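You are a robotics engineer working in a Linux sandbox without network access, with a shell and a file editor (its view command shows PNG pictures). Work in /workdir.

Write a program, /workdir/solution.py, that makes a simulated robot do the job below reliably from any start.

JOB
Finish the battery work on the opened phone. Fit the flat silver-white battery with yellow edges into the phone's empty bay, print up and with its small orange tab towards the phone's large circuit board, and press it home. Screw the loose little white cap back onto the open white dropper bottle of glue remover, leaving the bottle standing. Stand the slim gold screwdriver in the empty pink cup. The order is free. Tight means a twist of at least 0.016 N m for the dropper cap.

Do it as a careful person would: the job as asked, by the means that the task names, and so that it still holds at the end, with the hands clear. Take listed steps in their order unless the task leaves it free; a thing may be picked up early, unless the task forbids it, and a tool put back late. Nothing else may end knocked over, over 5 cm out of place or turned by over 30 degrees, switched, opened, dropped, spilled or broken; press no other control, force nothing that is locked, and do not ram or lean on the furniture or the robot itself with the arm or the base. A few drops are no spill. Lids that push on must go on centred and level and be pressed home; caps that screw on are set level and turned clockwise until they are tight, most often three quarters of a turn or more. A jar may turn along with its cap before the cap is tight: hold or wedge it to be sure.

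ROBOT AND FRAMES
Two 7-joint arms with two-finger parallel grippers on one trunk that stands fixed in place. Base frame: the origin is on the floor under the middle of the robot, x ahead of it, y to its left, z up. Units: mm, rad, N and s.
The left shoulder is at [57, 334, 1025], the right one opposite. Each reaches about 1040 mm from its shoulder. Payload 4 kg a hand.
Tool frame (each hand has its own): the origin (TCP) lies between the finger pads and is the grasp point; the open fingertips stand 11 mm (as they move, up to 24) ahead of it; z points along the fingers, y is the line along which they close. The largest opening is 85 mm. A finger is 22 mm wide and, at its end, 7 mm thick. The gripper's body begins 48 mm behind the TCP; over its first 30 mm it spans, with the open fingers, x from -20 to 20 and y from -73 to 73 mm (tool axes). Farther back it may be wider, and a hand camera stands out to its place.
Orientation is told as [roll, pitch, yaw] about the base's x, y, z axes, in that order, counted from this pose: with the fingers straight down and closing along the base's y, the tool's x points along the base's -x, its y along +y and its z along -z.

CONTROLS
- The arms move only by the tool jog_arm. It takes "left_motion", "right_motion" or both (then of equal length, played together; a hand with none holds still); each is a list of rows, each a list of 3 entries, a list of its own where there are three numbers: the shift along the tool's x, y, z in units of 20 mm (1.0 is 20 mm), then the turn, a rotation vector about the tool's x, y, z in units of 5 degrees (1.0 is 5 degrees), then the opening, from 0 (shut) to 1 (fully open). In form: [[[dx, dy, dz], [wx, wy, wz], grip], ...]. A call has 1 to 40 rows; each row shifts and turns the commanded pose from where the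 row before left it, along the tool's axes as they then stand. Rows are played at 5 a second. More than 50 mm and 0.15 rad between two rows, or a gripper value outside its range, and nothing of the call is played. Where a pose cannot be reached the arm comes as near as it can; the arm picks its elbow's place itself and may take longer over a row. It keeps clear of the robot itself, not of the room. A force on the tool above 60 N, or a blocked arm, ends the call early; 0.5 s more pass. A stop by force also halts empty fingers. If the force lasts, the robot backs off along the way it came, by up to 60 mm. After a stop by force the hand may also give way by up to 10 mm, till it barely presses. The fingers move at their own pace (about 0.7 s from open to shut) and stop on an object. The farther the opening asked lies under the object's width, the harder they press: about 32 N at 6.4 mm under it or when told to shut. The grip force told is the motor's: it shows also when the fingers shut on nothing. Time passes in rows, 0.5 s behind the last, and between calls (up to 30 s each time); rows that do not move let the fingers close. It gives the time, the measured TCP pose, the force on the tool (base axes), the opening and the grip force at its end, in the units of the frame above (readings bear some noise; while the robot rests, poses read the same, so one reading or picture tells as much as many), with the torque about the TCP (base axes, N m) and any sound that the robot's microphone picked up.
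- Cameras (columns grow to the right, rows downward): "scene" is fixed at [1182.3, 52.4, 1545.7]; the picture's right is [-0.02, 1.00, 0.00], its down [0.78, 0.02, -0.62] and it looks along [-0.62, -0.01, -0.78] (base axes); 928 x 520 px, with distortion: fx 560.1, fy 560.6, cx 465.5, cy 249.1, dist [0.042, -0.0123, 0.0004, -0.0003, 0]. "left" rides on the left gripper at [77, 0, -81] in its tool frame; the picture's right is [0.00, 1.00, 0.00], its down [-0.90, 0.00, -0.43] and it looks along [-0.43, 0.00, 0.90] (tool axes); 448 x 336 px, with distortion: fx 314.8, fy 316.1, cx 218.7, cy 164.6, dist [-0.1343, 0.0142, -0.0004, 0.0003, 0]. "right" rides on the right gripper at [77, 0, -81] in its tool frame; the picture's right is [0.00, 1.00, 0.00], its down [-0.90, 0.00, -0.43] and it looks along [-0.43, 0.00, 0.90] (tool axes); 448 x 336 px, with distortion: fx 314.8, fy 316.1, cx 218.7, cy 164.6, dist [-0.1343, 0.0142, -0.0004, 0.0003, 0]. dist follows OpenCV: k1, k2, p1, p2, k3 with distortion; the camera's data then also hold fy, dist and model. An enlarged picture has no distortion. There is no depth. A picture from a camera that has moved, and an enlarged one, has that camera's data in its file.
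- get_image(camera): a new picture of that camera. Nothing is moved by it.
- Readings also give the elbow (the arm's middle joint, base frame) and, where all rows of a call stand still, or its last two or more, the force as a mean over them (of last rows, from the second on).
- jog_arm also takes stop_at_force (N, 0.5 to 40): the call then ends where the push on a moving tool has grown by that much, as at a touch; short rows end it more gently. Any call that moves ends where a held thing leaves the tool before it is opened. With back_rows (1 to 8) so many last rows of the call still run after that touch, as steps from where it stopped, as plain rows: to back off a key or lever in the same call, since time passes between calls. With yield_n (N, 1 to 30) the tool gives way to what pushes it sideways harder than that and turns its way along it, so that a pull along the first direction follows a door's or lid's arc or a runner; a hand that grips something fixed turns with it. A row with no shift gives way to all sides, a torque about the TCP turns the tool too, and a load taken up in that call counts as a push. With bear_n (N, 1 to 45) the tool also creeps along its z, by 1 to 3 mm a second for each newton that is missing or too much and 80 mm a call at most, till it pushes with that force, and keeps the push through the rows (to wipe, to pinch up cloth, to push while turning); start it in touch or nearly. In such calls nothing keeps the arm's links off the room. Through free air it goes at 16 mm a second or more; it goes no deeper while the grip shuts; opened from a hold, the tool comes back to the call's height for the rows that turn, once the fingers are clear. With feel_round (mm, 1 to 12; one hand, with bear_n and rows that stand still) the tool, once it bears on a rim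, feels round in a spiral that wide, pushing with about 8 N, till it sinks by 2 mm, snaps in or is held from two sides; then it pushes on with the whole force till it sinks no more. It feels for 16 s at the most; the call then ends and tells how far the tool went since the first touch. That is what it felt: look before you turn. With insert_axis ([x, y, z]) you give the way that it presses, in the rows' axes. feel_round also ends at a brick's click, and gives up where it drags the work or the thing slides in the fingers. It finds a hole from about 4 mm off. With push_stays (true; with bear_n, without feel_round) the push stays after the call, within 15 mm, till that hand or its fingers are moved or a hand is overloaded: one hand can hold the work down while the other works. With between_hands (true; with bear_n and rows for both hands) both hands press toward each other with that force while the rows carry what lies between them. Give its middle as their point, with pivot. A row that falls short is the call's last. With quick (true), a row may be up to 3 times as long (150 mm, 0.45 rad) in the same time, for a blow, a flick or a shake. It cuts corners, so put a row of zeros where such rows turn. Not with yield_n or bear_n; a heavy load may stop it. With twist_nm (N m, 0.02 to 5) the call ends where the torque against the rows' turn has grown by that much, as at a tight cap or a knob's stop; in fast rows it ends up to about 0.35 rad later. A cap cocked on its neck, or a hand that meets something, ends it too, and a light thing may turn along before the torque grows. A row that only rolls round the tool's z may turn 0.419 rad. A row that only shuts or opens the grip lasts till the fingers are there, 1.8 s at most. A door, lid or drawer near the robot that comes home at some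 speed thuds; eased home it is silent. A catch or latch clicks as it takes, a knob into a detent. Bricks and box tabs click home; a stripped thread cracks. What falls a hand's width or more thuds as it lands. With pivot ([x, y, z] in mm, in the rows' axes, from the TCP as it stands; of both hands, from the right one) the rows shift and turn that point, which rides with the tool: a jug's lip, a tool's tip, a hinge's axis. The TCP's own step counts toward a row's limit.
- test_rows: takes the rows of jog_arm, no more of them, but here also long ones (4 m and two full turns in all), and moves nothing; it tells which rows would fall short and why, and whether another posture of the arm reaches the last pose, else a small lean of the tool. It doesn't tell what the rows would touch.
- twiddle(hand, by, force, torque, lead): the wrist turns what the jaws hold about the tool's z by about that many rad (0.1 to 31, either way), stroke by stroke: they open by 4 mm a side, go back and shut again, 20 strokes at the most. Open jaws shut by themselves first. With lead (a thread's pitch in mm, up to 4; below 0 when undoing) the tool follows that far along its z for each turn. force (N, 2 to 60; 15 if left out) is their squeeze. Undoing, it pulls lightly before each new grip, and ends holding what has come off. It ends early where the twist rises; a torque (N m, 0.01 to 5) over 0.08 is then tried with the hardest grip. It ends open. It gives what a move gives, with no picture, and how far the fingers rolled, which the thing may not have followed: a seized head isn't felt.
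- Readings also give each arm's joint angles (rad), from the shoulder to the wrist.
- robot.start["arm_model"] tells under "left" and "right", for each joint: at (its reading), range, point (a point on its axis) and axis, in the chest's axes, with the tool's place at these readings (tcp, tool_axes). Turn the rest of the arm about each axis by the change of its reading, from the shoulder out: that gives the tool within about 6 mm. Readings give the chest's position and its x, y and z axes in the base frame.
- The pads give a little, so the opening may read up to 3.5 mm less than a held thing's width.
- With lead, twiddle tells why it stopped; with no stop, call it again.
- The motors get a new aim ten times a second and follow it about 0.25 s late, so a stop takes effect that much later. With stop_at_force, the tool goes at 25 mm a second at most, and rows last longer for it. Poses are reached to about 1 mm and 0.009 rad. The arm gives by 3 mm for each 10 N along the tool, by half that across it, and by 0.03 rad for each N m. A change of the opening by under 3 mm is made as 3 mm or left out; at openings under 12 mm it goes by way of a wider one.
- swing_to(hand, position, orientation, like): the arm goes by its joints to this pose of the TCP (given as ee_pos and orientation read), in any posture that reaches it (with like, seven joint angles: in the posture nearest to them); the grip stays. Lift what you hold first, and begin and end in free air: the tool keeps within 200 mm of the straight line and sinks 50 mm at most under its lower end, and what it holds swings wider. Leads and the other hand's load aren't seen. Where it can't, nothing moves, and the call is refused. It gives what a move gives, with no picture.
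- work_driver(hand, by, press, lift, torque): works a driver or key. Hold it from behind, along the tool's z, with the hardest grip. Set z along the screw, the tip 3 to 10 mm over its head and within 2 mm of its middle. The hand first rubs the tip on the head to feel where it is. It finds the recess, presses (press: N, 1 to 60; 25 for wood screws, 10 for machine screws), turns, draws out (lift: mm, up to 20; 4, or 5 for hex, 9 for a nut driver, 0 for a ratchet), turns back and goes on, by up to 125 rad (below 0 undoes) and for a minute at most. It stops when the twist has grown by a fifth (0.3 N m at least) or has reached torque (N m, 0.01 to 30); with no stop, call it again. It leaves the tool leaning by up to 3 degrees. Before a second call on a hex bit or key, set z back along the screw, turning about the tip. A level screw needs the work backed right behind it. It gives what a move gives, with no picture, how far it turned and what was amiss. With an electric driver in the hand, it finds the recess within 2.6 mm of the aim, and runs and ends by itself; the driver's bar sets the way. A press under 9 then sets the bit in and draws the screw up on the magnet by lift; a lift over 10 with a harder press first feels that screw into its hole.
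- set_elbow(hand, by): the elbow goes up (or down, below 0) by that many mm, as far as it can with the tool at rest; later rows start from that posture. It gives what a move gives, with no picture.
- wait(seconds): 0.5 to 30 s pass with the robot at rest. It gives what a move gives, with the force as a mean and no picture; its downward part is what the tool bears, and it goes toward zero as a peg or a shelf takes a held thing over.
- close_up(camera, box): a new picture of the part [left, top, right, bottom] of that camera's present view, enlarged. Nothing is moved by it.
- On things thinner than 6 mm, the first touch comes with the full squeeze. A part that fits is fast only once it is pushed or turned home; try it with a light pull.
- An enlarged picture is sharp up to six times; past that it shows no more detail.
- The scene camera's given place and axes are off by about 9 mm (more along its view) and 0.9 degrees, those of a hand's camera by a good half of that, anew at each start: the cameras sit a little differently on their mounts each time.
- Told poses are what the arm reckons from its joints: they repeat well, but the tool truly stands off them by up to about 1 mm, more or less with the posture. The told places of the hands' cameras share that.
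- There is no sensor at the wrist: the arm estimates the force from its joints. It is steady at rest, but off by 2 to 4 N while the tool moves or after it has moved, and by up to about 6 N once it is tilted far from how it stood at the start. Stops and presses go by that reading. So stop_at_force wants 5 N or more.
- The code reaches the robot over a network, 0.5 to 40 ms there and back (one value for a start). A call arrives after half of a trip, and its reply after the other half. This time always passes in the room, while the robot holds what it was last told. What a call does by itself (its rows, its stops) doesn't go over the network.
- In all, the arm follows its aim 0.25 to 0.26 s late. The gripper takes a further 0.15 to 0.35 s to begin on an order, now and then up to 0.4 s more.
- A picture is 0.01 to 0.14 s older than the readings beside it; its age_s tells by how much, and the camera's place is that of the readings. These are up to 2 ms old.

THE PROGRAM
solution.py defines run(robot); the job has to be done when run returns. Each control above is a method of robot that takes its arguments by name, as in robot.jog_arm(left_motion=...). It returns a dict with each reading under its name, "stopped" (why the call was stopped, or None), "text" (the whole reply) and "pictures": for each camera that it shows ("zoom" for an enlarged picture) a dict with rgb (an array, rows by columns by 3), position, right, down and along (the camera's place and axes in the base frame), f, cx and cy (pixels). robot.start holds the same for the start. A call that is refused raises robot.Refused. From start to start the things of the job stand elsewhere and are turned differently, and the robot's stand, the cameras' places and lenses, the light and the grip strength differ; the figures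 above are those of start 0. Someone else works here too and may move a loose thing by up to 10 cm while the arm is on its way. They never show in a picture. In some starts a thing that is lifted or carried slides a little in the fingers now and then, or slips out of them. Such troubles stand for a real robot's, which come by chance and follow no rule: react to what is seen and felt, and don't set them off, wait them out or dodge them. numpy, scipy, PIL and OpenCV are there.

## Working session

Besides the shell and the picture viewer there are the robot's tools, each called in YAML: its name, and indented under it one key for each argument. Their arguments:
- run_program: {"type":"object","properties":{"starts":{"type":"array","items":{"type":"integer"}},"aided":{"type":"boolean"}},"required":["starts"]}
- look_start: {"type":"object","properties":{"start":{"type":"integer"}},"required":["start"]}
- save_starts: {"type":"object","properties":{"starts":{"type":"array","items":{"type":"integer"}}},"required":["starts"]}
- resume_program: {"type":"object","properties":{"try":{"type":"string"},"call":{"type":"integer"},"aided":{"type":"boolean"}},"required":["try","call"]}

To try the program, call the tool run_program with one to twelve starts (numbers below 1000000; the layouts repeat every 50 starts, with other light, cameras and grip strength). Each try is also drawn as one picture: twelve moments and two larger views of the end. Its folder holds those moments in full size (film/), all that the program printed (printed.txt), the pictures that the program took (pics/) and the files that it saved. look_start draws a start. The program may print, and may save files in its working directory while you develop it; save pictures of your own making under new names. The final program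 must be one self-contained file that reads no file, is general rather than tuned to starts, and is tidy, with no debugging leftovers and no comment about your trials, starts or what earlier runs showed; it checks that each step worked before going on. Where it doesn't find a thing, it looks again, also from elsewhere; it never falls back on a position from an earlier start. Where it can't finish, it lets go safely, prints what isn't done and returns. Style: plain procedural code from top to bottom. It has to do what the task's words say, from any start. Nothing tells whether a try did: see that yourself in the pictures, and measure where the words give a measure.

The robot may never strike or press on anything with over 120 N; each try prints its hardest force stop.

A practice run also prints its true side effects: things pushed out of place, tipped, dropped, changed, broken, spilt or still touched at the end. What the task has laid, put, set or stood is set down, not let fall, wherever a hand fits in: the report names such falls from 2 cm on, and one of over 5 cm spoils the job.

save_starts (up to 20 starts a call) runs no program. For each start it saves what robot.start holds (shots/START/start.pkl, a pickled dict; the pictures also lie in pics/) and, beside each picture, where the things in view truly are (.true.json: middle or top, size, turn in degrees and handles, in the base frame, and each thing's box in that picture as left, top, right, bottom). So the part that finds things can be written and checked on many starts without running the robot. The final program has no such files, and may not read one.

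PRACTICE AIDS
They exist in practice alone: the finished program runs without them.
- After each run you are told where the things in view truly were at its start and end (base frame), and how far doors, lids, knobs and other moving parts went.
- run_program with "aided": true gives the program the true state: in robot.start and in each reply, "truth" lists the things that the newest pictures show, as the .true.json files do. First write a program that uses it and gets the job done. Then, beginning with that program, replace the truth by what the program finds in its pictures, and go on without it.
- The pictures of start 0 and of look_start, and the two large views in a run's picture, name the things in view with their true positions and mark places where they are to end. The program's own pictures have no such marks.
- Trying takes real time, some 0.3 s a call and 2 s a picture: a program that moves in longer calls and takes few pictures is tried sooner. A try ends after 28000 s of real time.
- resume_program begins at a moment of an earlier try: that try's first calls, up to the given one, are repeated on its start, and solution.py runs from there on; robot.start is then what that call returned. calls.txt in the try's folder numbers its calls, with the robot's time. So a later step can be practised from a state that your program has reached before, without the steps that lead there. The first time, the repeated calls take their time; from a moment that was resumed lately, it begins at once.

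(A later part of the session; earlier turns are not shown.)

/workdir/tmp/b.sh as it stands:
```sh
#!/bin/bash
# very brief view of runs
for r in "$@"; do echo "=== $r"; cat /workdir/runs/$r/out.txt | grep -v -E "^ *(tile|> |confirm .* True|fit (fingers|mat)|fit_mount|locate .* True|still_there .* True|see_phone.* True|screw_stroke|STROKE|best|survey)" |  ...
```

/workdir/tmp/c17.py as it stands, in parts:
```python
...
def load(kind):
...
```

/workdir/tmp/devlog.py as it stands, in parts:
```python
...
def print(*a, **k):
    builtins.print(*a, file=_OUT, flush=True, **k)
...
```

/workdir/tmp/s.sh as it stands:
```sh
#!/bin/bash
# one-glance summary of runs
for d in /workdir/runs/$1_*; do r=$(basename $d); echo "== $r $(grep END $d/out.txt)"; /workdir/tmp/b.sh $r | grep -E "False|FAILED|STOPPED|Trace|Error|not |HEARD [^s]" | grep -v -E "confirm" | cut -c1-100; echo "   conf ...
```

run_program:
  starts: [53,55,57,58,60,61,64,65]
  aided: true

```text
start 53: the program ran to its end; ended at 507 s after 315 calls; force stops 0; side effects: none; picture: runs/051_start53/film.png
truly, at the start (base frame, mm): opened phone middle [901.0, -87.0, 772.0], turned -99.0 degrees; glue remover bottle middle [909.0, 174.0, 779.0], turned 43.0 degrees; precision screwdriver middle [825.0, -203.0, 767.0], turned 0.0 degrees; cup top [875.0, -210.0, 767.0], turned -90.0 degrees; station power switch middle [818.0, -373.0, 829.0], turned to 12.0 degrees (shut -12.0, open 12.0); air flow dial middle [833.0, -332.0, 834.0], turned to 120.0 degrees (shut 0.0, open 240.0); hot air handpiece middle [830.0, -439.0, 854.0], turned -108.0 degrees; dropper cap middle [840.0, 150.0, 770.0], turned -90.0 degrees; near clamp screw middle [836.0, 243.0, 772.0], turned to -0.0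 degrees (shut -3240.0, open 3240.0); pen cup middle [875.0, -210.0, 793.0], turned -90.0 degrees; earthing lead middle [794.0, -400.0, 701.0]; hot air station middle [888.0, -401.0, 843.0], turned -114.0 degrees; glue wad middle [881.0, -244.0, 763.0], turned -91.0 degrees; phone battery middle [867.0, 35.0, 765.0], turned -90.0 degrees; charging port board middle [832.0, -76.0, 768.0], turned -99.0 degrees; near holder jaw middle [884.0, 249.0, 776.0], slid to 0.0 (shut -18.0, open 18.0)
truly, at the end (base frame, mm): opened phone middle [900.0, -86.0, 772.0], turned -98.0 degrees; glue remover bottle middle [910.0, 173.0, 779.0], turned -143.0 degrees; precision screwdriver middle [885.0, -208.0, 813.0], turned 125.0 degrees; cup top [875.0, -210.0, 767.0], turned -90.0 degrees; warm preset key middle [820.0, -374.0, 868.0], slid to -0.0 (shut 0.0, open 2.0); near clamp screw middle [836.0, 243.0, 772.0], turned to -0.0 degrees (shut -3240.0, open 3240.0); hot air handpiece middle [830.0, -439.0, 854.0], turned -108.0 degrees; temperature up key middle [833.0, -345.0, 868.0], slid to -0.0 (shut 0.0, open 2.0); station power switch middle [818.0, -373.0, 829.0], turned to 12.0 degrees (shut -12.0, open 12.0); temperature down key middle [843.0, -323.0, 868.0], slid to -0.0 (shut 0.0, open 2.0); air flow dial middle [833.0, -332.0, 834.0], turned to 120.0 degrees (shut 0.0, open 240.0); near holder jaw middle [884.0, 249.0, 776.0], slid to 0.0 (shut -18.0, open 18.0); tape scrap middle [869.0, 127.0, 760.0], turned -90.0 degrees; dropper cap middle [910.0, 173.0, 809.0], turned 113.0 degrees; ribbon cable middle [825.0, 390.0, 761.0], turned 0.0 degrees; board holder middle [918.0, 265.0, 770.0], turned -83.0 degrees
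truly, parts that move: station power switch turns from -12 (shut) to 12 (open) degrees: 12 at the start, 12 to 12 on the way, 12 at the end; air flow dial turns from 0 (shut) to 240 (open) degrees: 120 at the start, 120 to 120 on the way, 120 at the end; near clamp screw turns from -3240 (shut) to 3240 (open) degrees: -0 at the start, -0 to -0 on the way, -0 at the end; near holder jaw slides from -18 (shut) to 18 (open) mm: 0 at the start, 0 to 0 on the way, 0 at the end; far holder jaw slides from -18 (shut) to 18 (open) mm: 0 at the start, 0 to 0 on the way, 0 at the end; temperature down key slides from 0 (shut) to 2 (open) mm: -0 at the start, -0 to -0 on the way, -0 at the end; temperature up key slides from 0 (shut) to 2 (open) mm: -0 at the start, -0 to -0 on the way, -0 at the end; far clamp screw turns from -3240 (shut) to 3240 (open) degrees: 0 at the start, 0 to 0 on the way, 0 at the end

start 55: the program ran to its end; ended at 454 s after 286 calls; force stops 0; side effects: none; picture: runs/051_start55/film.png
truly, at the start (base frame, mm): opened phone middle [851.0, 13.0, 772.0], turned -99.0 degrees; glue remover bottle middle [894.0, 240.0, 779.0], turned -173.0 degrees; precision screwdriver middle [775.0, -103.0, 767.0], turned 0.0 degrees; cup top [825.0, -110.0, 767.0], turned -90.0 degrees; dropper cap middle [790.0, 250.0, 770.0], turned -90.0 degrees; near clamp screw middle [786.0, 343.0, 772.0], turned to -0.0 degrees (shut -3240.0, open 3240.0); phone battery middle [817.0, 135.0, 765.0], turned -90.0 degrees; warm preset key middle [770.0, -274.0, 868.0], slid to -0.0 (shut 0.0, open 2.0); temperature up key middle [783.0, -245.0, 868.0], slid to -0.0 (shut 0.0, open 2.0); temperature down key middle [793.0, -223.0, 868.0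], slid to -0.0 (shut 0.0, open 2.0); near holder jaw middle [834.0, 349.0, 776.0], slid to 0.0 (shut -18.0, open 18.0); station power switch middle [768.0, -273.0, 829.0], turned to 12.0 degrees (shut -12.0, open 12.0); charging port board middle [782.0, 24.0, 768.0], turned -99.0 degrees; air flow dial middle [783.0, -232.0, 834.0], turned to 120.0 degrees (shut 0.0, open 240.0); hot air handpiece middle [780.0, -339.0, 854.0], turned -108.0 degrees; ribbon cable middle [775.0, 490.0, 761.0], turned 0.0 degrees
truly, at the end (base frame, mm): opened phone middle [849.0, 16.0, 772.0], turned -98.0 degrees; glue remover bottle middle [893.0, 238.0, 779.0], turned 41.0 degrees; precision screwdriver middle [835.0, -108.0, 813.0], turned 117.0 degrees; cup top [825.0, -110.0, 767.0], turned -90.0 degrees; hot air handpiece middle [780.0, -339.0, 854.0], turned -108.0 degrees; tape scrap middle [819.0, 227.0, 760.0], turned -90.0 degrees; near clamp screw middle [786.0, 343.0, 772.0], turned to -0.0 degrees (shut -3240.0, open 3240.0); station power switch middle [768.0, -273.0, 829.0], turned to 12.0 degrees (shut -12.0, open 12.0); charging port board middle [780.0, 25.0, 768.0], turned -98.0 degrees; dropper cap middle [893.0, 238.0, 809.0], turned 150.0 degrees; near holder jaw middle [834.0, 349.0, 776.0], slid to 0.0 (shut -18.0, open 18.0); phone battery middle [842.0, 17.0, 773.0], turned -99.0 degrees; foam scrap middle [897.0, 198.0, 761.0], turned -90.0 degrees; hot air station middle [838.0, -301.0, 843.0], turned -114.0 degrees; repair mat middle [852.0, 26.0, 761.0], turned -88.0 degrees; board holder middle [868.0, 365.0, 770.0], turned -83.0 degrees
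truly, parts that move: near clamp screw turns from -3240 (shut) to 3240 (open) degrees: -0 at the start, -0 to -0 on the way, -0 at the end; warm preset key slides from 0 (shut) to 2 (open) mm: -0 at the start, -0 to -0 on the way, -0 at the end; temperature up key slides from 0 (shut) to 2 (open) mm: -0 at the start, -0 to -0 on the way, -0 at the end; temperature down key slides from 0 (shut) to 2 (open) mm: -0 at the start, -0 to -0 on the way, -0 at the end; near holder jaw slides from -18 (shut) to 18 (open) mm: 0 at the start, 0 to 0 on the way, 0 at the end; station power switch turns from -12 (shut) to 12 (open) degrees: 12 at the start, 12 to 12 on the way, 12 at the end; air flow dial turns from 0 (shut) to 240 (open) degrees: 120 at the start, 120 to 120 on the way, 120 at the end; far holder jaw slides from -18 (shut) to 18 (open) mm: 0 at the start, 0 to 0 on the way, 0 at the end

start 57: the program ran to its end; ended at 471 s after 300 calls; force stops 0; side effects: screw tipped; screw tipped; screw tipped; screw tipped; picture: runs/051_start57/film.png
truly, at the start (base frame, mm): opened phone middle [901.0, -37.0, 772.0], turned -99.0 degrees; glue remover bottle middle [912.0, 230.0, 779.0], turned 74.0 degrees; precision screwdriver middle [825.0, -153.0, 767.0], turned 0.0 degrees; cup top [875.0, -160.0, 767.0], turned -90.0 degrees; near clamp screw middle [836.0, 293.0, 772.0], turned to -0.0 degrees (shut -3240.0, open 3240.0); warm preset key middle [820.0, -324.0, 868.0], slid to -0.0 (shut 0.0, open 2.0); ribbon cable middle [825.0, 440.0, 761.0], turned 0.0 degrees; air flow dial middle [833.0, -282.0, 834.0], turned to 120.0 degrees (shut 0.0, open 240.0); dropper cap middle [840.0, 200.0, 770.0], turned -90.0 degrees;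 station power switch middle [818.0, -323.0, 829.0], turned to 12.0 degrees (shut -12.0, open 12.0); hot air handpiece middle [830.0, -389.0, 854.0], turned -108.0 degrees; near holder jaw middle [884.0, 299.0, 776.0], slid to 0.0 (shut -18.0, open 18.0); board cover middle [870.0, 440.0, 761.0], turned -90.0 degrees; tape scrap middle [869.0, 177.0, 760.0], turned -90.0 degrees; pen cup middle [875.0, -160.0, 793.0], turned -90.0 degrees; board holder middle [918.0, 315.0, 770.0], turned -83.0 degrees
truly, at the end (base frame, mm): opened phone middle [899.0, -36.0, 772.0], turned -98.0 degrees; glue remover bottle middle [909.0, 230.0, 779.0], turned -82.0 degrees; precision screwdriver middle [887.0, -158.0, 813.0], turned 110.0 degrees; cup top [876.0, -160.0, 767.0], turned -90.0 degrees; warm preset key middle [820.0, -324.0, 868.0], slid to -0.0 (shut 0.0, open 2.0); hot air handpiece middle [830.0, -389.0, 854.0], turned -108.0 degrees; near clamp screw middle [836.0, 293.0, 772.0], turned to -0.0 degrees (shut -3240.0, open 3240.0); temperature up key middle [833.0, -295.0, 868.0], slid to -0.0 (shut 0.0, open 2.0); station power switch middle [818.0, -323.0, 829.0], turned to 12.0 degrees (shut -12.0, open 12.0); tape scrap middle [869.0, 177.0, 760.0], turned -90.0 degrees; dropper cap middle [909.0, 230.0, 809.0], turned 150.0 degrees; air flow dial middle [833.0, -282.0, 834.0], turned to 120.0 degrees (shut 0.0, open 240.0); near holder jaw middle [884.0, 299.0, 776.0], slid to 0.0 (shut -18.0, open 18.0); charging port board middle [831.0, -26.0, 768.0], turned -98.0 degrees; ribbon cable middle [825.0, 440.0, 761.0], turned 0.0 degrees; board holder middle [918.0, 315.0, 770.0], turned -83.0 degrees
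truly, parts that move: near clamp screw turns from -3240 (shut) to 3240 (open) degrees: -0 at the start, -0 to -0 on the way, -0 at the end; warm preset key slides from 0 (shut) to 2 (open) mm: -0 at the start, -0 to -0 on the way, -0 at the end; air flow dial turns from 0 (shut) to 240 (open) degrees: 120 at the start, 120 to 120 on the way, 120 at the end; station power switch turns from -12 (shut) to 12 (open) degrees: 12 at the start, 12 to 12 on the way, 12 at the end; near holder jaw slides from -18 (shut) to 18 (open) mm: 0 at the start, 0 to 0 on the way, 0 at the end; temperature up key slides from 0 (shut) to 2 (open) mm: -0 at the start, -0 to -0 on the way, -0 at the end; temperature down key slides from 0 (shut) to 2 (open) mm: -0 at the start, -0 to -0 on the way, -0 at the end; far holder jaw slides from -18 (shut) to 18 (open) mm: 0 at the start, 0 to 0 on the way, 0 at the end

start 58: the program ran to its end; ended at 487 s after 312 calls; force stops 0; side effects: none; picture: runs/051_start58/film.png
truly, at the start (base frame, mm): opened phone middle [851.0, 13.0, 772.0], turned -99.0 degrees; glue remover bottle middle [852.0, 223.0, 779.0], turned -36.0 degrees; precision screwdriver middle [775.0, -103.0, 767.0], turned 0.0 degrees; cup top [858.0, -104.0, 767.0], turned 32.0 degrees; warm preset key middle [770.0, -274.0, 868.0], slid to -0.0 (shut 0.0, open 2.0); temperature up key middle [783.0, -245.0, 868.0], slid to -0.0 (shut 0.0, open 2.0); temperature down key middle [793.0, -223.0, 868.0], slid to -0.0 (shut 0.0, open 2.0); air flow dial middle [783.0, -232.0, 834.0], turned to 120.0 degrees (shut 0.0, open 240.0); station power switch middle [768.0, -273.0, 829.0], turned to 12.0 degrees (shut -12.0, open 12.0); hot air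 handpiece middle [780.0, -339.0, 854.0], turned -108.0 degrees; dropper cap middle [790.0, 250.0, 770.0], turned -90.0 degrees; glue wad middle [831.0, -144.0, 763.0], turned -91.0 degrees; charging port board middle [782.0, 24.0, 768.0], turned -99.0 degrees; hot air station middle [838.0, -301.0, 843.0], turned -114.0 degrees; earthing lead middle [744.0, -300.0, 701.0]; pen cup middle [858.0, -104.0, 793.0], turned 32.0 degrees
truly, at the end (base frame, mm): opened phone middle [851.0, 12.0, 772.0], turned -100.0 degrees; glue remover bottle middle [898.0, 266.0, 779.0], turned 144.0 degrees; precision screwdriver middle [868.0, -103.0, 813.0], turned 129.0 degrees; cup top [858.0, -104.0, 767.0], turned 33.0 degrees; hot air handpiece middle [780.0, -339.0, 854.0], turned -108.0 degrees; tape scrap middle [819.0, 227.0, 760.0], turned -90.0 degrees; near clamp screw middle [786.0, 343.0, 772.0], turned to -0.0 degrees (shut -3240.0, open 3240.0); station power switch middle [768.0, -273.0, 829.0], turned to 12.0 degrees (shut -12.0, open 12.0); charging port board middle [782.0, 24.0, 768.0], turned -100.0 degrees; temperature down key middle [793.0, -223.0, 868.0], slid to -0.0 (shut 0.0, open 2.0); near holder jaw middle [834.0, 349.0, 776.0], slid to 0.0 (shut -18.0, open 18.0); air flow dial middle [783.0, -232.0, 834.0], turned to 120.0 degrees (shut 0.0, open 240.0); dropper cap middle [898.0, 266.0, 809.0], turned 128.0 degrees; phone battery middle [844.0, 13.0, 773.0], turned -99.0 degrees; foam scrap middle [897.0, 198.0, 761.0], turned -90.0 degrees; hot air station middle [838.0, -301.0, 843.0], turned -114.0 degrees
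truly, parts that move: warm preset key slides from 0 (shut) to 2 (open) mm: -0 at the start, -0 to -0 on the way, -0 at the end; temperature up key slides from 0 (shut) to 2 (open) mm: -0 at the start, -0 to -0 on the way, -0 at the end; temperature down key slides from 0 (shut) to 2 (open) mm: -0 at the start, -0 to -0 on the way, -0 at the end; air flow dial turns from 0 (shut) to 240 (open) degrees: 120 at the start, 120 to 120 on the way, 120 at the end; station power switch turns from -12 (shut) to 12 (open) degrees: 12 at the start, 12 to 12 on the way, 12 at the end; near clamp screw turns from -3240 (shut) to 3240 (open) degrees: -0 at the start, -0 to -0 on the way, -0 at the end; near holder jaw slides from -18 (shut) to 18 (open) mm: 0 at the start, 0 to 0 on the way, 0 at the end; far holder jaw slides from -18 (shut) to 18 (open) mm: 0 at the start, 0 to 0 on the way, 0 at the end

start 60: the program ran to its end; ended at 466 s after 295 calls; force stops 0; side effects: none; picture: runs/051_start60/film.png
truly, at the start (base frame, mm): opened phone middle [851.0, -87.0, 772.0], turned -99.0 degrees; glue remover bottle middle [890.0, 164.0, 779.0], turned -164.0 degrees; precision screwdriver middle [775.0, -203.0, 767.0], turned 0.0 degrees; cup top [825.0, -210.0, 767.0], turned -90.0 degrees; temperature up key middle [783.0, -345.0, 868.0], slid to -0.0 (shut 0.0, open 2.0); temperature down key middle [793.0, -323.0, 868.0], slid to -0.0 (shut 0.0, open 2.0); station power switch middle [768.0, -373.0, 829.0], turned to 12.0 degrees (shut -12.0, open 12.0); air flow dial middle [783.0, -332.0, 834.0], turned to 120.0 degrees (shut 0.0, open 240.0); hot air handpiece middle [780.0, -439.0, 854.0], turned -108.0 degrees; near clamp screw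 middle [786.0, 243.0, 772.0], turned to -0.0 degrees (shut -3240.0, open 3240.0); dropper cap middle [790.0, 150.0, 770.0], turned -90.0 degrees; pen cup middle [825.0, -210.0, 793.0], turned -90.0 degrees; near holder jaw middle [834.0, 249.0, 776.0], slid to 0.0 (shut -18.0, open 18.0); ribbon cable middle [775.0, 390.0, 761.0], turned 0.0 degrees; hot air station middle [838.0, -401.0, 843.0], turned -114.0 degrees; earthing lead middle [744.0, -400.0, 701.0]
truly, at the end (base frame, mm): opened phone middle [850.0, -87.0, 772.0], turned -99.0 degrees; glue remover bottle middle [889.0, 164.0, 779.0], turned 44.0 degrees; precision screwdriver middle [836.0, -208.0, 813.0], turned 108.0 degrees; cup top [825.0, -210.0, 767.0], turned -90.0 degrees; warm preset key middle [770.0, -374.0, 868.0], slid to -0.0 (shut 0.0, open 2.0); near clamp screw middle [786.0, 243.0, 772.0], turned to -0.0 degrees (shut -3240.0, open 3240.0); hot air handpiece middle [780.0, -439.0, 854.0], turned -108.0 degrees; temperature up key middle [783.0, -345.0, 868.0], slid to -0.0 (shut 0.0, open 2.0); temperature down key middle [793.0, -323.0, 868.0], slid to -0.0 (shut 0.0, open 2.0); station power switch middle [768.0, -373.0, 829.0], turned to 12.0 degrees (shut -12.0, open 12.0); air flow dial middle [783.0, -332.0, 834.0], turned to 120.0 degrees (shut 0.0, open 240.0); near holder jaw middle [834.0, 249.0, 776.0], slid to 0.0 (shut -18.0, open 18.0); tape scrap middle [819.0, 127.0, 760.0], turned -90.0 degrees; ribbon cable middle [775.0, 390.0, 761.0], turned 0.0 degrees; dropper cap middle [889.0, 164.0, 809.0], turned 147.0 degrees; board holder middle [868.0, 265.0, 770.0], turned -83.0 degrees
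truly, parts that move: temperature up key slides from 0 (shut) to 2 (open) mm: -0 at the start, -0 to -0 on the way, -0 at the end; temperature down key slides from 0 (shut) to 2 (open) mm: -0 at the start, -0 to -0 on the way, -0 at the end; station power switch turns from -12 (shut) to 12 (open) degrees: 12 at the start, 12 to 12 on the way, 12 at the end; air flow dial turns from 0 (shut) to 240 (open) degrees: 120 at the start, 120 to 120 on the way, 120 at the end; near clamp screw turns from -3240 (shut) to 3240 (open) degrees: -0 at the start, -0 to -0 on the way, -0 at the end; near holder jaw slides from -18 (shut) to 18 (open) mm: 0 at the start, 0 to 0 on the way, 0 at the end; far holder jaw slides from -18 (shut) to 18 (open) mm: 0 at the start, 0 to 0 on the way, 0 at the end; far clamp screw turns from -3240 (shut) to 3240 (open) degrees: 0 at the start, 0 to 0 on the way, 0 at the end

start 61: the program ran to its end; ended at 460 s after 302 calls; force stops 0; side effects: none; picture: runs/051_start61/film.png
truly, at the start (base frame, mm): opened phone middle [851.0, 13.0, 772.0], turned -99.0 degrees; glue remover bottle middle [845.0, 280.0, 779.0], turned -139.0 degrees; precision screwdriver middle [775.0, -103.0, 767.0], turned 0.0 degrees; cup top [825.0, -110.0, 767.0], turned -90.0 degrees; dropper cap middle [790.0, 250.0, 770.0], turned -90.0 degrees; warm preset key middle [770.0, -274.0, 868.0], slid to -0.0 (shut 0.0, open 2.0); temperature up key middle [783.0, -245.0, 868.0], slid to -0.0 (shut 0.0, open 2.0); temperature down key middle [793.0, -223.0, 868.0], slid to -0.0 (shut 0.0, open 2.0); near clamp screw middle [786.0, 343.0, 772.0], turned to -0.0 degrees (shut -3240.0, open 3240.0); air flow dial middle [783.0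, -232.0, 834.0], turned to 120.0 degrees (shut 0.0, open 240.0); phone battery middle [817.0, 135.0, 765.0], turned -90.0 degrees; station power switch middle [768.0, -273.0, 829.0], turned to 12.0 degrees (shut -12.0, open 12.0); tape scrap middle [819.0, 227.0, 760.0], turned -90.0 degrees; hot air handpiece middle [780.0, -339.0, 854.0], turned -108.0 degrees; charging port board middle [782.0, 24.0, 768.0], turned -99.0 degrees; near holder jaw middle [834.0, 349.0, 776.0], slid to 0.0 (shut -18.0, open 18.0)
truly, at the end (base frame, mm): opened phone middle [849.0, 14.0, 772.0], turned -98.0 degrees; glue remover bottle middle [846.0, 280.0, 779.0], turned 46.0 degrees; precision screwdriver middle [835.0, -108.0, 813.0], turned 134.0 degrees; cup top [825.0, -110.0, 767.0], turned -90.0 degrees; hot air handpiece middle [780.0, -339.0, 854.0], turned -108.0 degrees; warm preset key middle [770.0, -274.0, 868.0], slid to -0.0 (shut 0.0, open 2.0); dropper cap middle [846.0, 280.0, 809.0], turned 122.0 degrees; tape scrap middle [819.0, 227.0, 760.0], turned -90.0 degrees; near clamp screw middle [786.0, 343.0, 772.0], turned to -0.0 degrees (shut -3240.0, open 3240.0); temperature up key middle [783.0, -245.0, 868.0], slid to -0.0 (shut 0.0, open 2.0); station power switch middle [768.0, -273.0, 829.0], turned to 12.0 degrees (shut -12.0, open 12.0); charging port board middle [781.0, 24.0, 768.0], turned -98.0 degrees; temperature down key middle [793.0, -223.0, 868.0], slid to -0.0 (shut 0.0, open 2.0); near holder jaw middle [834.0, 349.0, 776.0], slid to 0.0 (shut -18.0, open 18.0); air flow dial middle [783.0, -232.0, 834.0], turned to 120.0 degrees (shut 0.0, open 240.0); phone battery middle [842.0, 15.0, 773.0], turned -99.0 degrees
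truly, parts that move: warm preset key slides from 0 (shut) to 2 (open) mm: -0 at the start, -0 to -0 on the way, -0 at the end; temperature up key slides from 0 (shut) to 2 (open) mm: -0 at the start, -0 to -0 on the way, -0 at the end; temperature down key slides from 0 (shut) to 2 (open) mm: -0 at the start, -0 to -0 on the way, -0 at the end; near clamp screw turns from -3240 (shut) to 3240 (open) degrees: -0 at the start, -0 to -0 on the way, -0 at the end; air flow dial turns from 0 (shut) to 240 (open) degrees: 120 at the start, 120 to 120 on the way, 120 at the end; station power switch turns from -12 (shut) to 12 (open) degrees: 12 at the start, 12 to 12 on the way, 12 at the end; near holder jaw slides from -18 (shut) to 18 (open) mm: 0 at the start, 0 to 0 on the way, 0 at the end; far holder jaw slides from -18 (shut) to 18 (open) mm: 0 at the start, 0 to 0 on the way, 0 at the end

start 64: the program ran to its end; ended at 471 s after 296 calls; force stops 0; side effects: none; picture: runs/051_start64/film.png
truly, at the start (base frame, mm): opened phone middle [851.0, -37.0, 772.0], turned -99.0 degrees; glue remover bottle middle [885.0, 179.0, 779.0], turned 130.0 degrees; precision screwdriver middle [775.0, -153.0, 767.0], turned 0.0 degrees; cup top [862.0, -160.0, 767.0], turned 4.0 degrees; near clamp screw middle [786.0, 293.0, 772.0], turned to -0.0 degrees (shut -3240.0, open 3240.0); warm preset key middle [770.0, -324.0, 868.0], slid to -0.0 (shut 0.0, open 2.0); temperature up key middle [783.0, -295.0, 868.0], slid to -0.0 (shut 0.0, open 2.0); dropper cap middle [790.0, 200.0, 770.0], turned -90.0 degrees; temperature down key middle [793.0, -273.0, 868.0], slid to -0.0 (shut 0.0, open 2.0); air flow dial middle [783.0, -282.0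, 834.0], turned to 120.0 degrees (shut 0.0, open 240.0); station power switch middle [768.0, -323.0, 829.0], turned to 12.0 degrees (shut -12.0, open 12.0)
truly, at the end (base frame, mm): opened phone middle [850.0, -37.0, 772.0], turned -99.0 degrees; glue remover bottle middle [883.0, 178.0, 779.0], turned -17.0 degrees; precision screwdriver middle [872.0, -159.0, 813.0], turned 127.0 degrees; cup top [862.0, -160.0, 767.0], turned 4.0 degrees; warm preset key middle [770.0, -324.0, 868.0], slid to -0.0 (shut 0.0, open 2.0); hot air handpiece middle [780.0, -389.0, 854.0], turned -108.0 degrees; near clamp screw middle [786.0, 293.0, 772.0], turned to -0.0 degrees (shut -3240.0, open 3240.0); temperature up key middle [783.0, -295.0, 868.0], slid to -0.0 (shut 0.0, open 2.0); station power switch middle [768.0, -323.0, 829.0], turned to 12.0 degrees (shut -12.0, open 12.0); tape scrap middle [819.0, 177.0, 760.0], turned -90.0 degrees; air flow dial middle [783.0, -282.0, 834.0], turned to 120.0 degrees (shut 0.0, open 240.0); near holder jaw middle [834.0, 299.0, 776.0], slid to 0.0 (shut -18.0, open 18.0); dropper cap middle [883.0, 178.0, 809.0], turned 147.0 degrees; charging port board middle [781.0, -27.0, 768.0], turned -99.0 degrees; hot air station middle [838.0, -351.0, 843.0], turned -114.0 degrees; board holder middle [868.0, 315.0, 770.0], turned -83.0 degrees
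truly, parts that move: near clamp screw turns from -3240 (shut) to 3240 (open) degrees: -0 at the start, -0 to -0 on the way, -0 at the end; warm preset key slides from 0 (shut) to 2 (open) mm: -0 at the start, -0 to -0 on the way, -0 at the end; temperature up key slides from 0 (shut) to 2 (open) mm: -0 at the start, -0 to -0 on the way, -0 at the end; temperature down key slides from 0 (shut) to 2 (open) mm: -0 at the start, -0 to -0 on the way, -0 at the end; air flow dial turns from 0 (shut) to 240 (open) degrees: 120 at the start, 120 to 120 on the way, 120 at the end; station power switch turns from -12 (shut) to 12 (open) degrees: 12 at the start, 12 to 12 on the way, 12 at the end; near holder jaw slides from -18 (shut) to 18 (open) mm: 0 at the start, 0 to 0 on the way, 0 at the end; far holder jaw slides from -18 (shut) to 18 (open) mm: 0 at the start, 0 to 0 on the way, 0 at the end

start 65: the program ran to its end; ended at 561 s after 399 calls; force stops 0; side effects: none; picture: runs/051_start65/film.png
truly, at the start (base frame, mm): opened phone middle [901.0, -37.0, 772.0], turned -99.0 degrees; glue remover bottle middle [888.0, 213.0, 779.0], turned -121.0 degrees; precision screwdriver middle [825.0, -153.0, 767.0], turned 0.0 degrees; cup top [875.0, -160.0, 767.0], turned -90.0 degrees; air flow dial middle [833.0, -282.0, 834.0], turned to 120.0 degrees (shut 0.0, open 240.0); station power switch middle [818.0, -323.0, 829.0], turned to 12.0 degrees (shut -12.0, open 12.0); hot air handpiece middle [830.0, -389.0, 854.0], turned -108.0 degrees; pen cup middle [875.0, -160.0, 793.0], turned -90.0 degrees; charging port board middle [832.0, -26.0, 768.0], turned -99.0 degrees; glue wad middle [881.0, -194.0, 763.0], turned -91.0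 degrees; earthing lead middle [794.0, -350.0, 701.0]; hot air station middle [888.0, -351.0, 843.0], turned -114.0 degrees
truly, at the end (base frame, mm): opened phone middle [902.0, -34.0, 772.0], turned -98.0 degrees; glue remover bottle middle [888.0, 213.0, 779.0], turned -121.0 degrees; precision screwdriver middle [886.0, -158.0, 813.0], turned 155.0 degrees; cup top [876.0, -160.0, 767.0], turned -90.0 degrees; warm preset key middle [820.0, -324.0, 868.0], slid to -0.0 (shut 0.0, open 2.0); hot air handpiece middle [830.0, -389.0, 854.0], turned -108.0 degrees; dropper cap middle [833.0, 261.0, 766.0], turned -102.0 degrees; near clamp screw middle [836.0, 293.0, 772.0], turned to -0.0 degrees (shut -3240.0, open 3240.0); temperature up key middle [833.0, -295.0, 868.0], slid to -0.0 (shut 0.0, open 2.0); station power switch middle [818.0, -323.0, 829.0], turned to 12.0 degrees (shut -12.0, open 12.0); tape scrap middle [869.0, 177.0, 760.0], turned -90.0 degrees; air flow dial middle [833.0, -282.0, 834.0], turned to 120.0 degrees (shut 0.0, open 240.0); near holder jaw middle [884.0, 299.0, 776.0], slid to 0.0 (shut -18.0, open 18.0); charging port board middle [833.0, -24.0, 769.0], turned -98.0 degrees; ribbon cable middle [825.0, 440.0, 761.0], turned 0.0 degrees; board holder middle [918.0, 315.0, 770.0], turned -83.0 degrees
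truly, parts that move: air flow dial turns from 0 (shut) to 240 (open) degrees: 120 at the start, 120 to 120 on the way, 120 at the end; station power switch turns from -12 (shut) to 12 (open) degrees: 12 at the start, 12 to 12 on the way, 12 at the end; near clamp screw turns from -3240 (shut) to 3240 (open) degrees: -0 at the start, -0 to -0 on the way, -0 at the end; near holder jaw slides from -18 (shut) to 18 (open) mm: 0 at the start, 0 to 0 on the way, 0 at the end; warm preset key slides from 0 (shut) to 2 (open) mm: -0 at the start, -0 to -0 on the way, -0 at the end; temperature up key slides from 0 (shut) to 2 (open) mm: -0 at the start, -0 to -0 on the way, -0 at the end; temperature down key slides from 0 (shut) to 2 (open) mm: -0 at the start, -0 to -0 on the way, -0 at the end; far holder jaw slides from -18 (shut) to 18 (open) mm: 0 at the start, 0 to 0 on the way, 0 at the end
```

```bash
cd /workdir && tmp/s.sh 051; tmp/b.sh 051_start57; cat runs/051_start57/printed.txt | head -30
```

```text
== 051_start53 END 507.1 calls 315 pics 82 real 878
 face [1024.14 -218.14 783.57] -> False t 91.8
   confirms failed:  4 bottle  heights: 38.55 38.57  snap: 1  phone [900.0, -86.0, 772.0] -98.0 4 battery [893.0, -85.0, 773.0] -100.0 4 
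== 051_start55 END 454.1 calls 286 pics 72 real 802
   confirms failed:  2 bottle  heights: 38.42 38.31  snap: 1  phone [849.0, 16.0, 772.0] -98.0 3 battery [842.0, 17.0, 773.0] -99.0 3 
== 051_start57 END 471.5 calls 300 pics 64 real 792
   confirms failed:  heights: 38.47 38.60  snap: 1  phone [899.0, -36.0, 772.0] -98.0 4 battery [893.0, -35.0, 773.0] -98.0 4 
== 051_start58 END 486.9 calls 312 pics 73 real 877
 still_there bottle -> False t 183.2
 set_cap_on -> False t 183.2
 carry_cap -> False t 190.4
   confirms failed:  1 bottle  heights: 38.40 38.49  snap: 1  phone [851.0, 12.0, 772.0] -100.0 4 battery [844.0, 13.0, 773.0] -99.0 4 
== 051_start60 END 465.5 calls 295 pics 68 real 779
   confirms failed:  1 bottle  heights: 38.50 38.55  snap: 1  phone [850.0, -87.0, 772.0] -99.0 4 battery [843.0, -86.0, 773.0] -99.0 4 
== 051_start61 END 459.7 calls 302 pics 65 real 781
   confirms failed:  heights: 38.40 38.39  snap: 1  phone [849.0, 14.0, 772.0] -98.0 4 battery [842.0, 15.0, 773.0] -99.0 4 
== 051_start64 END 470.7 calls 296 pics 69 real 774
   confirms failed:  1 bottle  heights: 38.43 38.51  snap: 1  phone [850.0, -37.0, 772.0] -99.0 4 battery [843.0, -36.0, 773.0] -99.0 4 
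== 051_start65 END 560.9 calls 399 pics 147 real 948
 STOPPED: stopped in row 6 (left hand): the held thing left the tool; the commanded pose is now the 
 MOVE FAILED left ([844.79 199.32 834.33] E[180. -40. 16.9]) at ([845. 198.8 834.5] E[-179.8 -40.1 1
 travel left -> False t 226.3
 set_cap_on -> False t 226.3
 set_down -> False t 226.3
 carry_cap -> False t 226.3
 MOVE FAILED left ([960.56 236.74 857.33] E[180. -60. -33.8]) at ([961.8 222.9 856. ] E[179. -57.4 -
 travel left -> False t 342.9
 MOVE FAILED left ([979.59 228.49 887.33] E[180. -60. -34.1]) at ([981.3 209.1 885.3] E[178.9 -56.7 
 travel left -> False t 378.9
 locate cap -> False t 449.0
close_bottle -> False t 488.1
The cap is not tight on the bottle.
   confirms failed:  13 cap 3 fallen  heights:  snap: 1  phone [902.0, -34.0, 772.0] -98.0 4 battery [895.0, -33.0, 773.0] -98.0 4 
=== 051_start57
T battery [867, 85, 765] -90 0 t 2.9
 fit finger 7 ([-0.7 -5.14 0.4 ] E[0.3 0.2 -0.2] 0.89) #6
 seat_offset -> (122.36 8.77) t 82.6
 approach True [0.45 1.04 0.16 1.05 0.24 0.42 -0.59] took 2.1
 feel -0.6 True went [-0.3 0.6 -6.4] heel [861.1 84.7 762.5] F [-1, 0.1, 2.5]
 width 62.7 tool ([858.6 84.6 784.5] E[179.8 -38.1 -0.1]) low 763.2 N 39 [-1.8, 0.7, 2.6]
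 pick_battery -> ([-10.02 0. 15.2 ] E[180. -39. 0.]) t 98.2
 T battery [868, 85, 785] -90 0 t 98.2
 T battery [894, -36, 786] -99 5 t 99.7
 fit board 1 ([888.38 -35.01 768.47] E[0. -3.8 -9.1] 0.84) #27
 T battery [893, -35, 782] -99 5 t 102.8
 T battery [894, -35, 777] -99 5 t 108.7
 feel 1.3 True went [0.2 0. -4.8] heel [887.9 -34.2 774.4] F [-0.8, 0.3, 1.3]
 T battery [893, -36, 774] -99 4 t 116.0
 lay_battery -> True t 117.7
 carry_battery -> None t 117.7
 seat_offset -> (0.72 0.02) t 127.4
 seat_offset -> (0.88 0.05) t 127.4
 approach True [0.5 1.17 -0.09 0.77 0.68 0.59 -0.78] took 1.7
 feel -0.8 True went [0.2 -0.1 -6.2] heel [886.9 -34.9 775.4] F [-1.5, -0.2, 3]
 HEARD snap 141.6
 press_battery -> None t 141.6
 seat_offset -> (1.00 0.20) t 152.1
 seat_offset -> (0.62 0.18) t 152.1
fit_battery -> True t 152.1
 approach True [0.17 0.87 0.01 1.51 -0.16 0.06 0.15] took 2.0
 feel -1.4 True went [-0.1 0.1 -2.6] heel [839.5 198.4 759.7] F [-1.9, 0.1, 1.3]
 width 12.8 tool ([832.7 199.3 787.4] E[179.8 -40.1 -9.4]) low 761.5 N 40.6 [-1.4, -0.4, -0.1]
 pick_cap -> ([-11.85 0 25.56] 40.00 -1.40) t 195.1
 T cap [839, 199, 781] -83 1 t 195.1
 T cap [876, 217, 816] -55 0 t 196.2
 T cap [911, 230, 817] -55 0 t 197.9
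 T cap [912, 229, 811] -55 0 t 204.8
 feel -0.2 True went [0.9 -1.1 -5.1] heel [913.2 229.9 801.7] F [-0.7, -0.7, 0.6]
 set_cap_on -> True t 208.2
 carry_cap -> True t 208.2
 T cap [912, 231, 809] 5 0 t 286.6
 screw_cap -> True t 325.2
 fit cap 1 ([912.87 230.44 797.32] E[-0.1 0. 0 ] 0.76) #49
 cap_height -> 38.47 t 332.3
 approach True [0.01 1.14 -0.73 0.96 -1.74 -0.93 1.86] took 3.2
 T bottle [909, 230, 779] -81 0 t 373.2
 T cap [909, 230, 809] 150 0 t 373.2
 screw_cap -> True t 381.0
 fit cap 1 ([910.79 229.71 797.45] E[-0.1 0. 0 ] 0.76) #53
 cap_height -> 38.60 t 387.2
 tighten_cap -> True t 387.2
close_bottle -> True t 387.2
 feel -2.2 True went [1.8 1.3 -8.5] heel [824.8 -210.9 762.7] F [-2.4, 0.3, 2]
 width 10.8 tool ([820.3 -203.2 786.9] E[167.8 -8.1 91. ]) low 759.1 N 40.9 [-2.8, 0.1, 4]
 pick_driver -> ([46.41 0 27.94] E[-57.2 -75.7 -121.8]) t 438.0
 T driver [824, -154, 838] -2 90 t 438.0
 T driver [881, -158, 892] 126 8 t 439.3
 fit held_driver 1 ([881.87 -158.95 890.65] E[178.6 8.6 -0.4] 0.68) #61
 T driver [887, -158, 819] 124 24 t 443.3
 T driver [887, -158, 813] 110 31 t 446.0
 stand_driver -> True t 450.3
 driver_in_cup -> True t 464.9
put_driver_away -> True t 464.9
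END 471.5 calls 300 pics 64 real 792
 phone [899, -36, 772] -98 4
 bottle [909, 230, 779] -82 0
 driver [887, -158, 813] 110 31
 cap [909, 230, 809] 150 0
 cup [876, -160, 793] -90 0
 battery [893, -35, 773] -98 4
```

```bash
cd /workdir && tmp/b.sh 051_start65
```

```text
=== 051_start65
T cap [840, 200, 770] -90 0 t 2.8
T battery [867, 85, 765] -90 0 t 2.8
 fit finger 7 ([-3.07 0.09 0.35] E[0.1 -0.3 -0.1] 0.90) #6
 seat_offset -> (122.32 8.66) t 80.9
 approach True [0.46 1.05 0.18 1.04 0.2 0.44 -0.56] took 2.1
 feel -0.6 True went [0.5 0.1 -6.4] heel [861.6 84.5 763. ] F [-1.9, 0, 2.2]
 width 62.9 tool ([858.8 84.3 784.4] E[-179.7 -38.5 -0.7]) low 763.1 N 23.4 [-1, -0.2, 1.5]
 pick_battery -> ([-10.12 0 14.6 ] E[180. -39. 0.]) t 94.1
 T battery [867, 84, 786] -90 0 t 94.1
 T battery [894, -36, 785] -98 4 t 95.6
 fit board 1 ([888.62 -34.97 769.18] E[-0.1 -3.3 -9.4] 0.79) #27
 T battery [893, -35, 782] -100 4 t 98.8
 T battery [894, -36, 777] -100 4 t 104.6
 feel 0.9 True went [0.7 -0.6 -4.4] heel [888.1 -35.3 774.9] F [-1.7, -0.6, 2.9]
 T phone [901, -34, 772] -98 4 t 107.4
 lay_battery -> True t 115.2
 carry_battery -> None t 115.2
 seat_offset -> (2.28 1.36) t 125.0
 seat_offset -> (3.02 1.15) t 125.0
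 approach True [0.45 1.13 -0.11 0.86 0.65 0.46 -0.78] took 1.7
 feel -1.4 True went [0.1 -0.5 -5.6] heel [886.5 -35.5 776.7] F [-1.3, 1.5, 3.3]
 T battery [896, -36, 775] -99 4 t 135.6
 T battery [896, -33, 774] -99 4 t 138.8
 slide_battery -> None t 142.8
 seat_offset -> (0.50 0.03) t 153.3
 seat_offset -> (0.53 0.01) t 153.3
 approach True [0.61 1.19 0.28 0.73 0.17 0.57 -0.54] took 18.8
 feel -0.5 True went [0. -0.1 -6.5] heel [889.6 -32.6 775.7] F [-1.8, 0.9, 3]
 T phone [904, -35, 772] -99 4 t 184.0
 HEARD snap 186.5
 press_battery -> None t 186.5
 seat_offset -> (0.13 0.10) t 196.6
 seat_offset -> (0.62 0.18) t 196.6
fit_battery -> True t 196.6
 approach True [0.15 0.87 -0.02 1.5 0.12 0.07 -0.1 ] took 1.9
 feel -0.4 True went [0.2 -0.2 -3.6] heel [839.9 199.2 759.9] F [-0.3, -0.8, 3.5]
 width 13.3 tool ([832.7 200.7 787.7] E[179.8 -40.1 -9.6]) low 761.9 N 23.5 [0, 0.3, 1.1]
 pick_cap -> ([-12.35 0 26.51] 40.00 -0.40) t 223.6
 T cap [840, 199, 780] -90 0 t 223.6
 T cap [832, 262, 767] -107 95 t 224.7
 STOPPED: stopped in row 6 (left hand): the held thing left the tool; the commanded pose is now the measured o 226.3
 MOVE FAILED left ([844.79 199.32 834.33] E[180. -40. 16.9]) at ([845. 198.8 834.5] E[-179.8 -40.1 17.2]) [0.55 1.07 0.55 1.1
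 travel left -> False t 226.3
 set_cap_on -> False t 226.3
 set_down -> False t 226.3
 carry_cap -> False t 226.3
 T cap [833, 261, 766] -102 90 t 226.3
 confirm cap -> False t 238.3
 confirm cap -> False t 247.7
 confirm cap -> False t 255.6
 confirm cap -> False t 263.4
 confirm cap -> False t 271.4
 confirm cap -> False t 297.4
 confirm cap -> False t 309.8
 confirm cap -> False t 329.0
 MOVE FAILED left ([960.56 236.74 857.33] E[180. -60. -33.8]) at ([961.8 222.9 856. ] E[179. -57.4 -24.9]) [-0.35 1.57 -1.5 0
 travel left -> False t 342.9
 confirm cap -> False t 359.4
 confirm cap -> False t 366.6
 MOVE FAILED left ([979.59 228.49 887.33] E[180. -60. -34.1]) at ([981.3 209.1 885.3] E[178.9 -56.7 -22.5]) [-0.27 1.54 -1.57
 travel left -> False t 378.9
 confirm cap -> False t 396.9
 confirm cap -> False t 409.1
 confirm cap -> False t 436.9
 locate cap -> False t 449.0
 confirm fallen cap -> False t 456.8
 confirm fallen cap -> False t 470.8
 confirm fallen cap -> False t 477.1
 roomiest left -> None t 488.1
close_bottle -> False t 488.1
The cap is not tight on the bottle.
 feel -1.2 True went [1.7 1.1 -9.6] heel [824.8 -211.5 762.7] F [1.6, 0.1, 2.2]
 width 10.8 tool ([819.5 -203.8 787. ] E[167.8 -8. 91.7]) low 759.2 N 23.7 [0.2, 0, 4.1]
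 pick_driver -> ([46.97 0. 28.06] E[-56.8 -75.8 -121.7]) t 528.3
 T driver [825, -153, 839] -2 90 t 528.3
 T driver [880, -158, 891] 124 8 t 529.6
 fit held_driver 1 ([881.88 -159.31 887.94] E[178.9 8.5 -0.5] 0.74) #144
 T driver [885, -156, 821] 122 24 t 533.6
 T driver [886, -158, 813] 155 32 t 536.3
 stand_driver -> True t 540.8
 driver_in_cup -> True t 554.1
put_driver_away -> True t 554.1
END 560.9 calls 399 pics 147 real 948
 phone [902, -34, 772] -98 4
 bottle [888, 213, 779] -121 0
 driver [886, -158, 813] 155 32
 cup [876, -160, 793] -90 0
 cap [833, 261, 766] -102 90
 battery [895, -33, 773] -98 4
```

View /workdir/runs/051_start57/film.png

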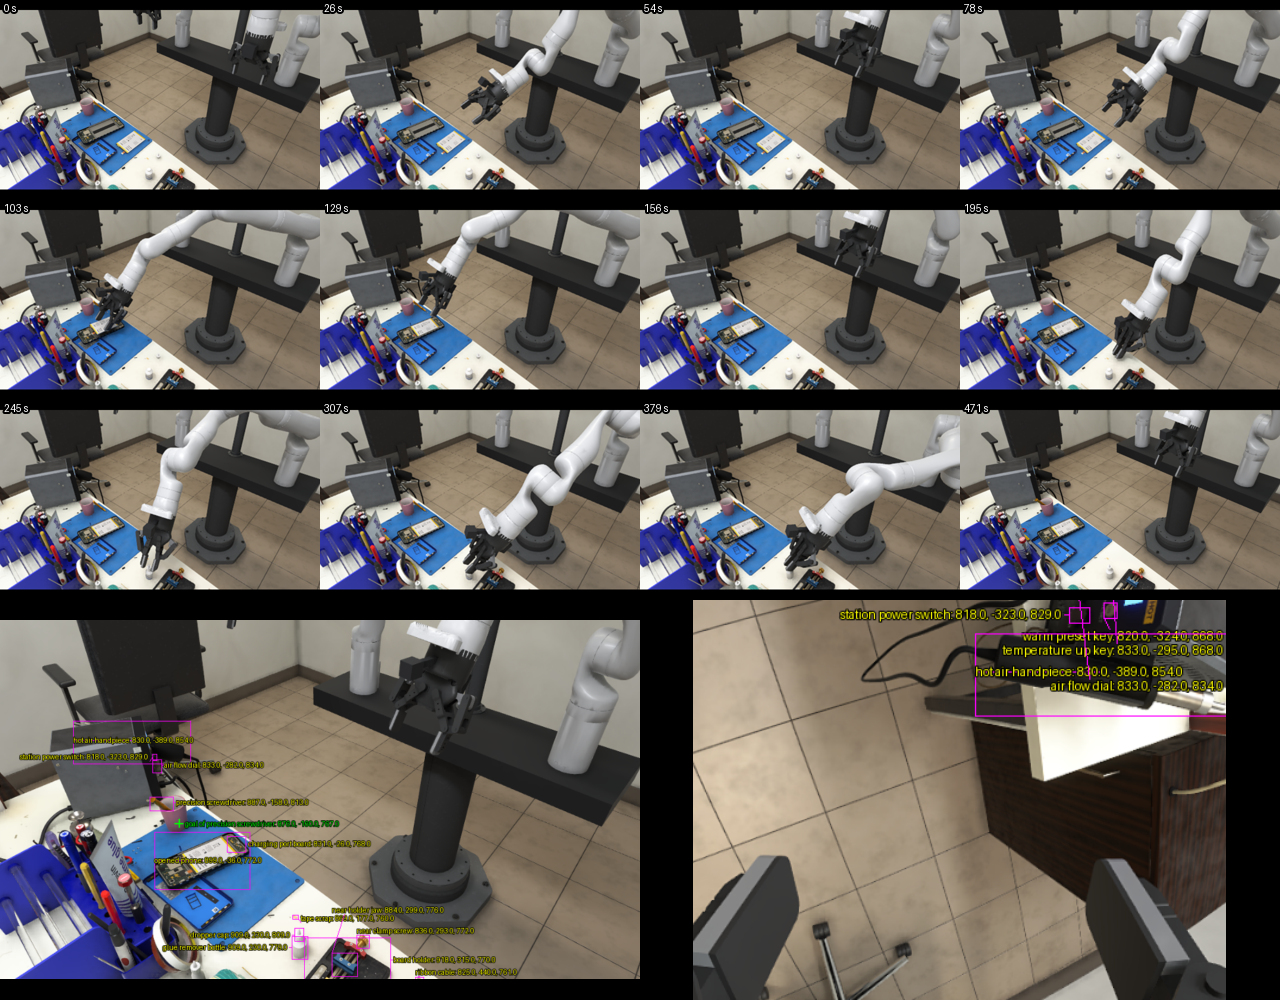

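```bash
cd /workdir && ls runs/051_start57 runs/051_start57/film; ls runs/051_start57/pics | head; ls runs/051_start57/pics | wc -l; grep -l "screw tipped" -r runs/*/printed.txt runs/*/*.txt 2>/dev/null | head; python - <<'E'
import json,glob
names={}
for f in glob.glob('shots/*/pics/*.true.json')+glob.glob('runs/051_start57/pics/*.true.json'):
    d=json.load(open(f))
    for t in (d if isinstance(d,list) else d.get('things',d.get('truth',[]))):
        names.setdefault(t['name'],[]).append((f,t))
for n,v in names.items(): print(n,len(v), v[0][1].get('centre'), v[0][1].get('size'), v[0][0])
E
```

```text
runs/051_start57:
calls.txt
film
film.png
log.pkl
out.txt
pics
printed.txt
solution.py

runs/051_start57/film:
00_0s.png
01_26s.png
02_54s.png
03_78s.png
04_103s.png
05_129s.png
06_156s.png
07_195s.png
08_245s.png
09_307s.png
10_379s.png
11_471s.png
000_left.json
000_left.png
000_right.json
000_right.png
000_scene.json
000_scene.png
005_scene.json
005_scene.png
006_left.json
006_left.png
138
opened phone 120 [901.0, -87.0, 772.0] [75.0, 162.0, 7.0] shots/3/pics/000_scene.true.json
glue remover bottle 120 [909.0, 174.0, 779.0] [23.0, 23.0, 38.0] shots/3/pics/000_scene.true.json
precision screwdriver 120 [825.0, -203.0, 767.0] [12.0, 12.0, 106.0] shots/3/pics/000_scene.true.json
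cup 120 None [27.0, 27.0] shots/3/pics/000_scene.true.json
warm preset key 84 [820.0, -374.0, 868.0] None shots/3/pics/000_scene.true.json
temperature up key 90 [833.0, -345.0, 868.0] None shots/3/pics/000_scene.true.json
temperature down key 75 [843.0, -323.0, 868.0] None shots/3/pics/000_scene.true.json
air flow dial 99 [833.0, -332.0, 834.0] None shots/3/pics/000_scene.true.json
station power switch 93 [818.0, -373.0, 829.0] None shots/3/pics/000_scene.true.json
hot air handpiece 93 [830.0, -439.0, 854.0] [45.0, 45.0, 234.0] shots/3/pics/000_scene.true.json
hot air station 57 [888.0, -401.0, 843.0] [153.0, 196.0, 167.0] shots/39/pics/000_scene.true.json
earthing lead 36 [794.0, -400.0, 701.0] None shots/39/pics/000_scene.true.json
pen cup 63 [875.0, -210.0, 793.0] [51.0, 50.0, 60.0] shots/39/pics/000_scene.true.json
glue wad 51 [881.0, -244.0, 763.0] [16.0, 30.0, 8.0] shots/39/pics/000_scene.true.json
charging port board 69 [832.0, -76.0, 768.0] [48.0, 14.0, 2.0] shots/39/pics/000_scene.true.json
steel bracket 9 [928.0, -308.0, 760.0] [14.0, 19.0, 1.0] shots/39/pics/000_scene.true.json
dropper cap 84 [790.0, 200.0, 770.0] [14.0, 13.0, 21.0] shots/23/pics/000_scene.true.json
near clamp screw 84 [786.0, 293.0, 772.0] None shots/23/pics/000_scene.true.json
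tape scrap 30 [819.0, 177.0, 760.0] [9.0, 5.0, 0.0] shots/23/pics/000_scene.true.json
phone battery 54 [817.0, 85.0, 765.0] [63.0, 100.0, 4.0] shots/23/pics/000_scene.true.json
near holder jaw 54 [834.0, 299.0, 776.0] None shots/33/pics/000_scene.true.json
ribbon cable 27 [775.0, 490.0, 761.0] [14.0, 110.0, 3.0] shots/8/pics/000_scene.true.json
board holder 9 [868.0, 365.0, 770.0] [95.0, 143.0, 20.0] shots/8/pics/000_scene.true.json
board cover 9 [820.0, 490.0, 761.0] [70.0, 43.0, 2.0] shots/8/pics/000_scene.true.json
far holder jaw 9 [903.0, 358.0, 776.0] None shots/8/pics/000_scene.true.json
speaker module 3 [870.0, 440.0, 761.0] [70.0, 18.0, 2.0] shots/27/pics/000_scene.true.json
foam scrap 9 [897.0, 148.0, 761.0] [7.0, 11.0, 2.0] shots/27/pics/000_scene.true.json
rubber scrap 12 [856.0, -196.0, 761.0] [7.0, 6.0, 2.0] shots/14/pics/000_scene.true.json
volume key 12 [858.0, -150.0, 764.0] [14.0, 7.0, 2.0] shots/10/pics/000_scene.true.json
repair mat 3 [851.0, -74.0, 761.0] [326.0, 192.0, 3.0] shots/10/pics/000_scene.true.json
```

```bash
cd /workdir && python - <<'E'
import cv2,numpy as np
a=cv2.imread('runs/051_start57/film/00_0s.png');b=cv2.imread('runs/051_start57/film/11_471s.png');print(a.shape)
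h,w=a.shape[:2]
box=(slice(int(h*.45),h),slice(0,int(w*.62)))
d=cv2.absdiff(a,b)
out=np.vstack([cv2.resize(x[box],None,fx=2.2,fy=2.2,interpolation=cv2.INTER_CUBIC) for x in (a,b,np.clip(d.astype(int)*4,0,255).astype(np.uint8))])
cv2.imwrite('tmp/v.png',out);print(out.shape)
E
grep -c . runs/051_start57/printed.txt; cat runs/051_start57/printed.txt; grep -E "face|approach|MOVE|STOP|HEARD" runs/051_start57/out.txt
```

```text
(400, 640, 3)
(1452, 871, 3)
0
      approach True [ 0.45  1.04  0.16  1.05  0.24  0.42 -0.59] took 2.1
    approach True [ 0.5   1.17 -0.09  0.77  0.68  0.59 -0.78] took 1.7
    HEARD snap 141.6
      approach True [ 0.17  0.87  0.01  1.51 -0.16  0.06  0.15] took 2.0
    approach True [ 0.01  1.14 -0.73  0.96 -1.74 -0.93  1.86] took 3.2
```

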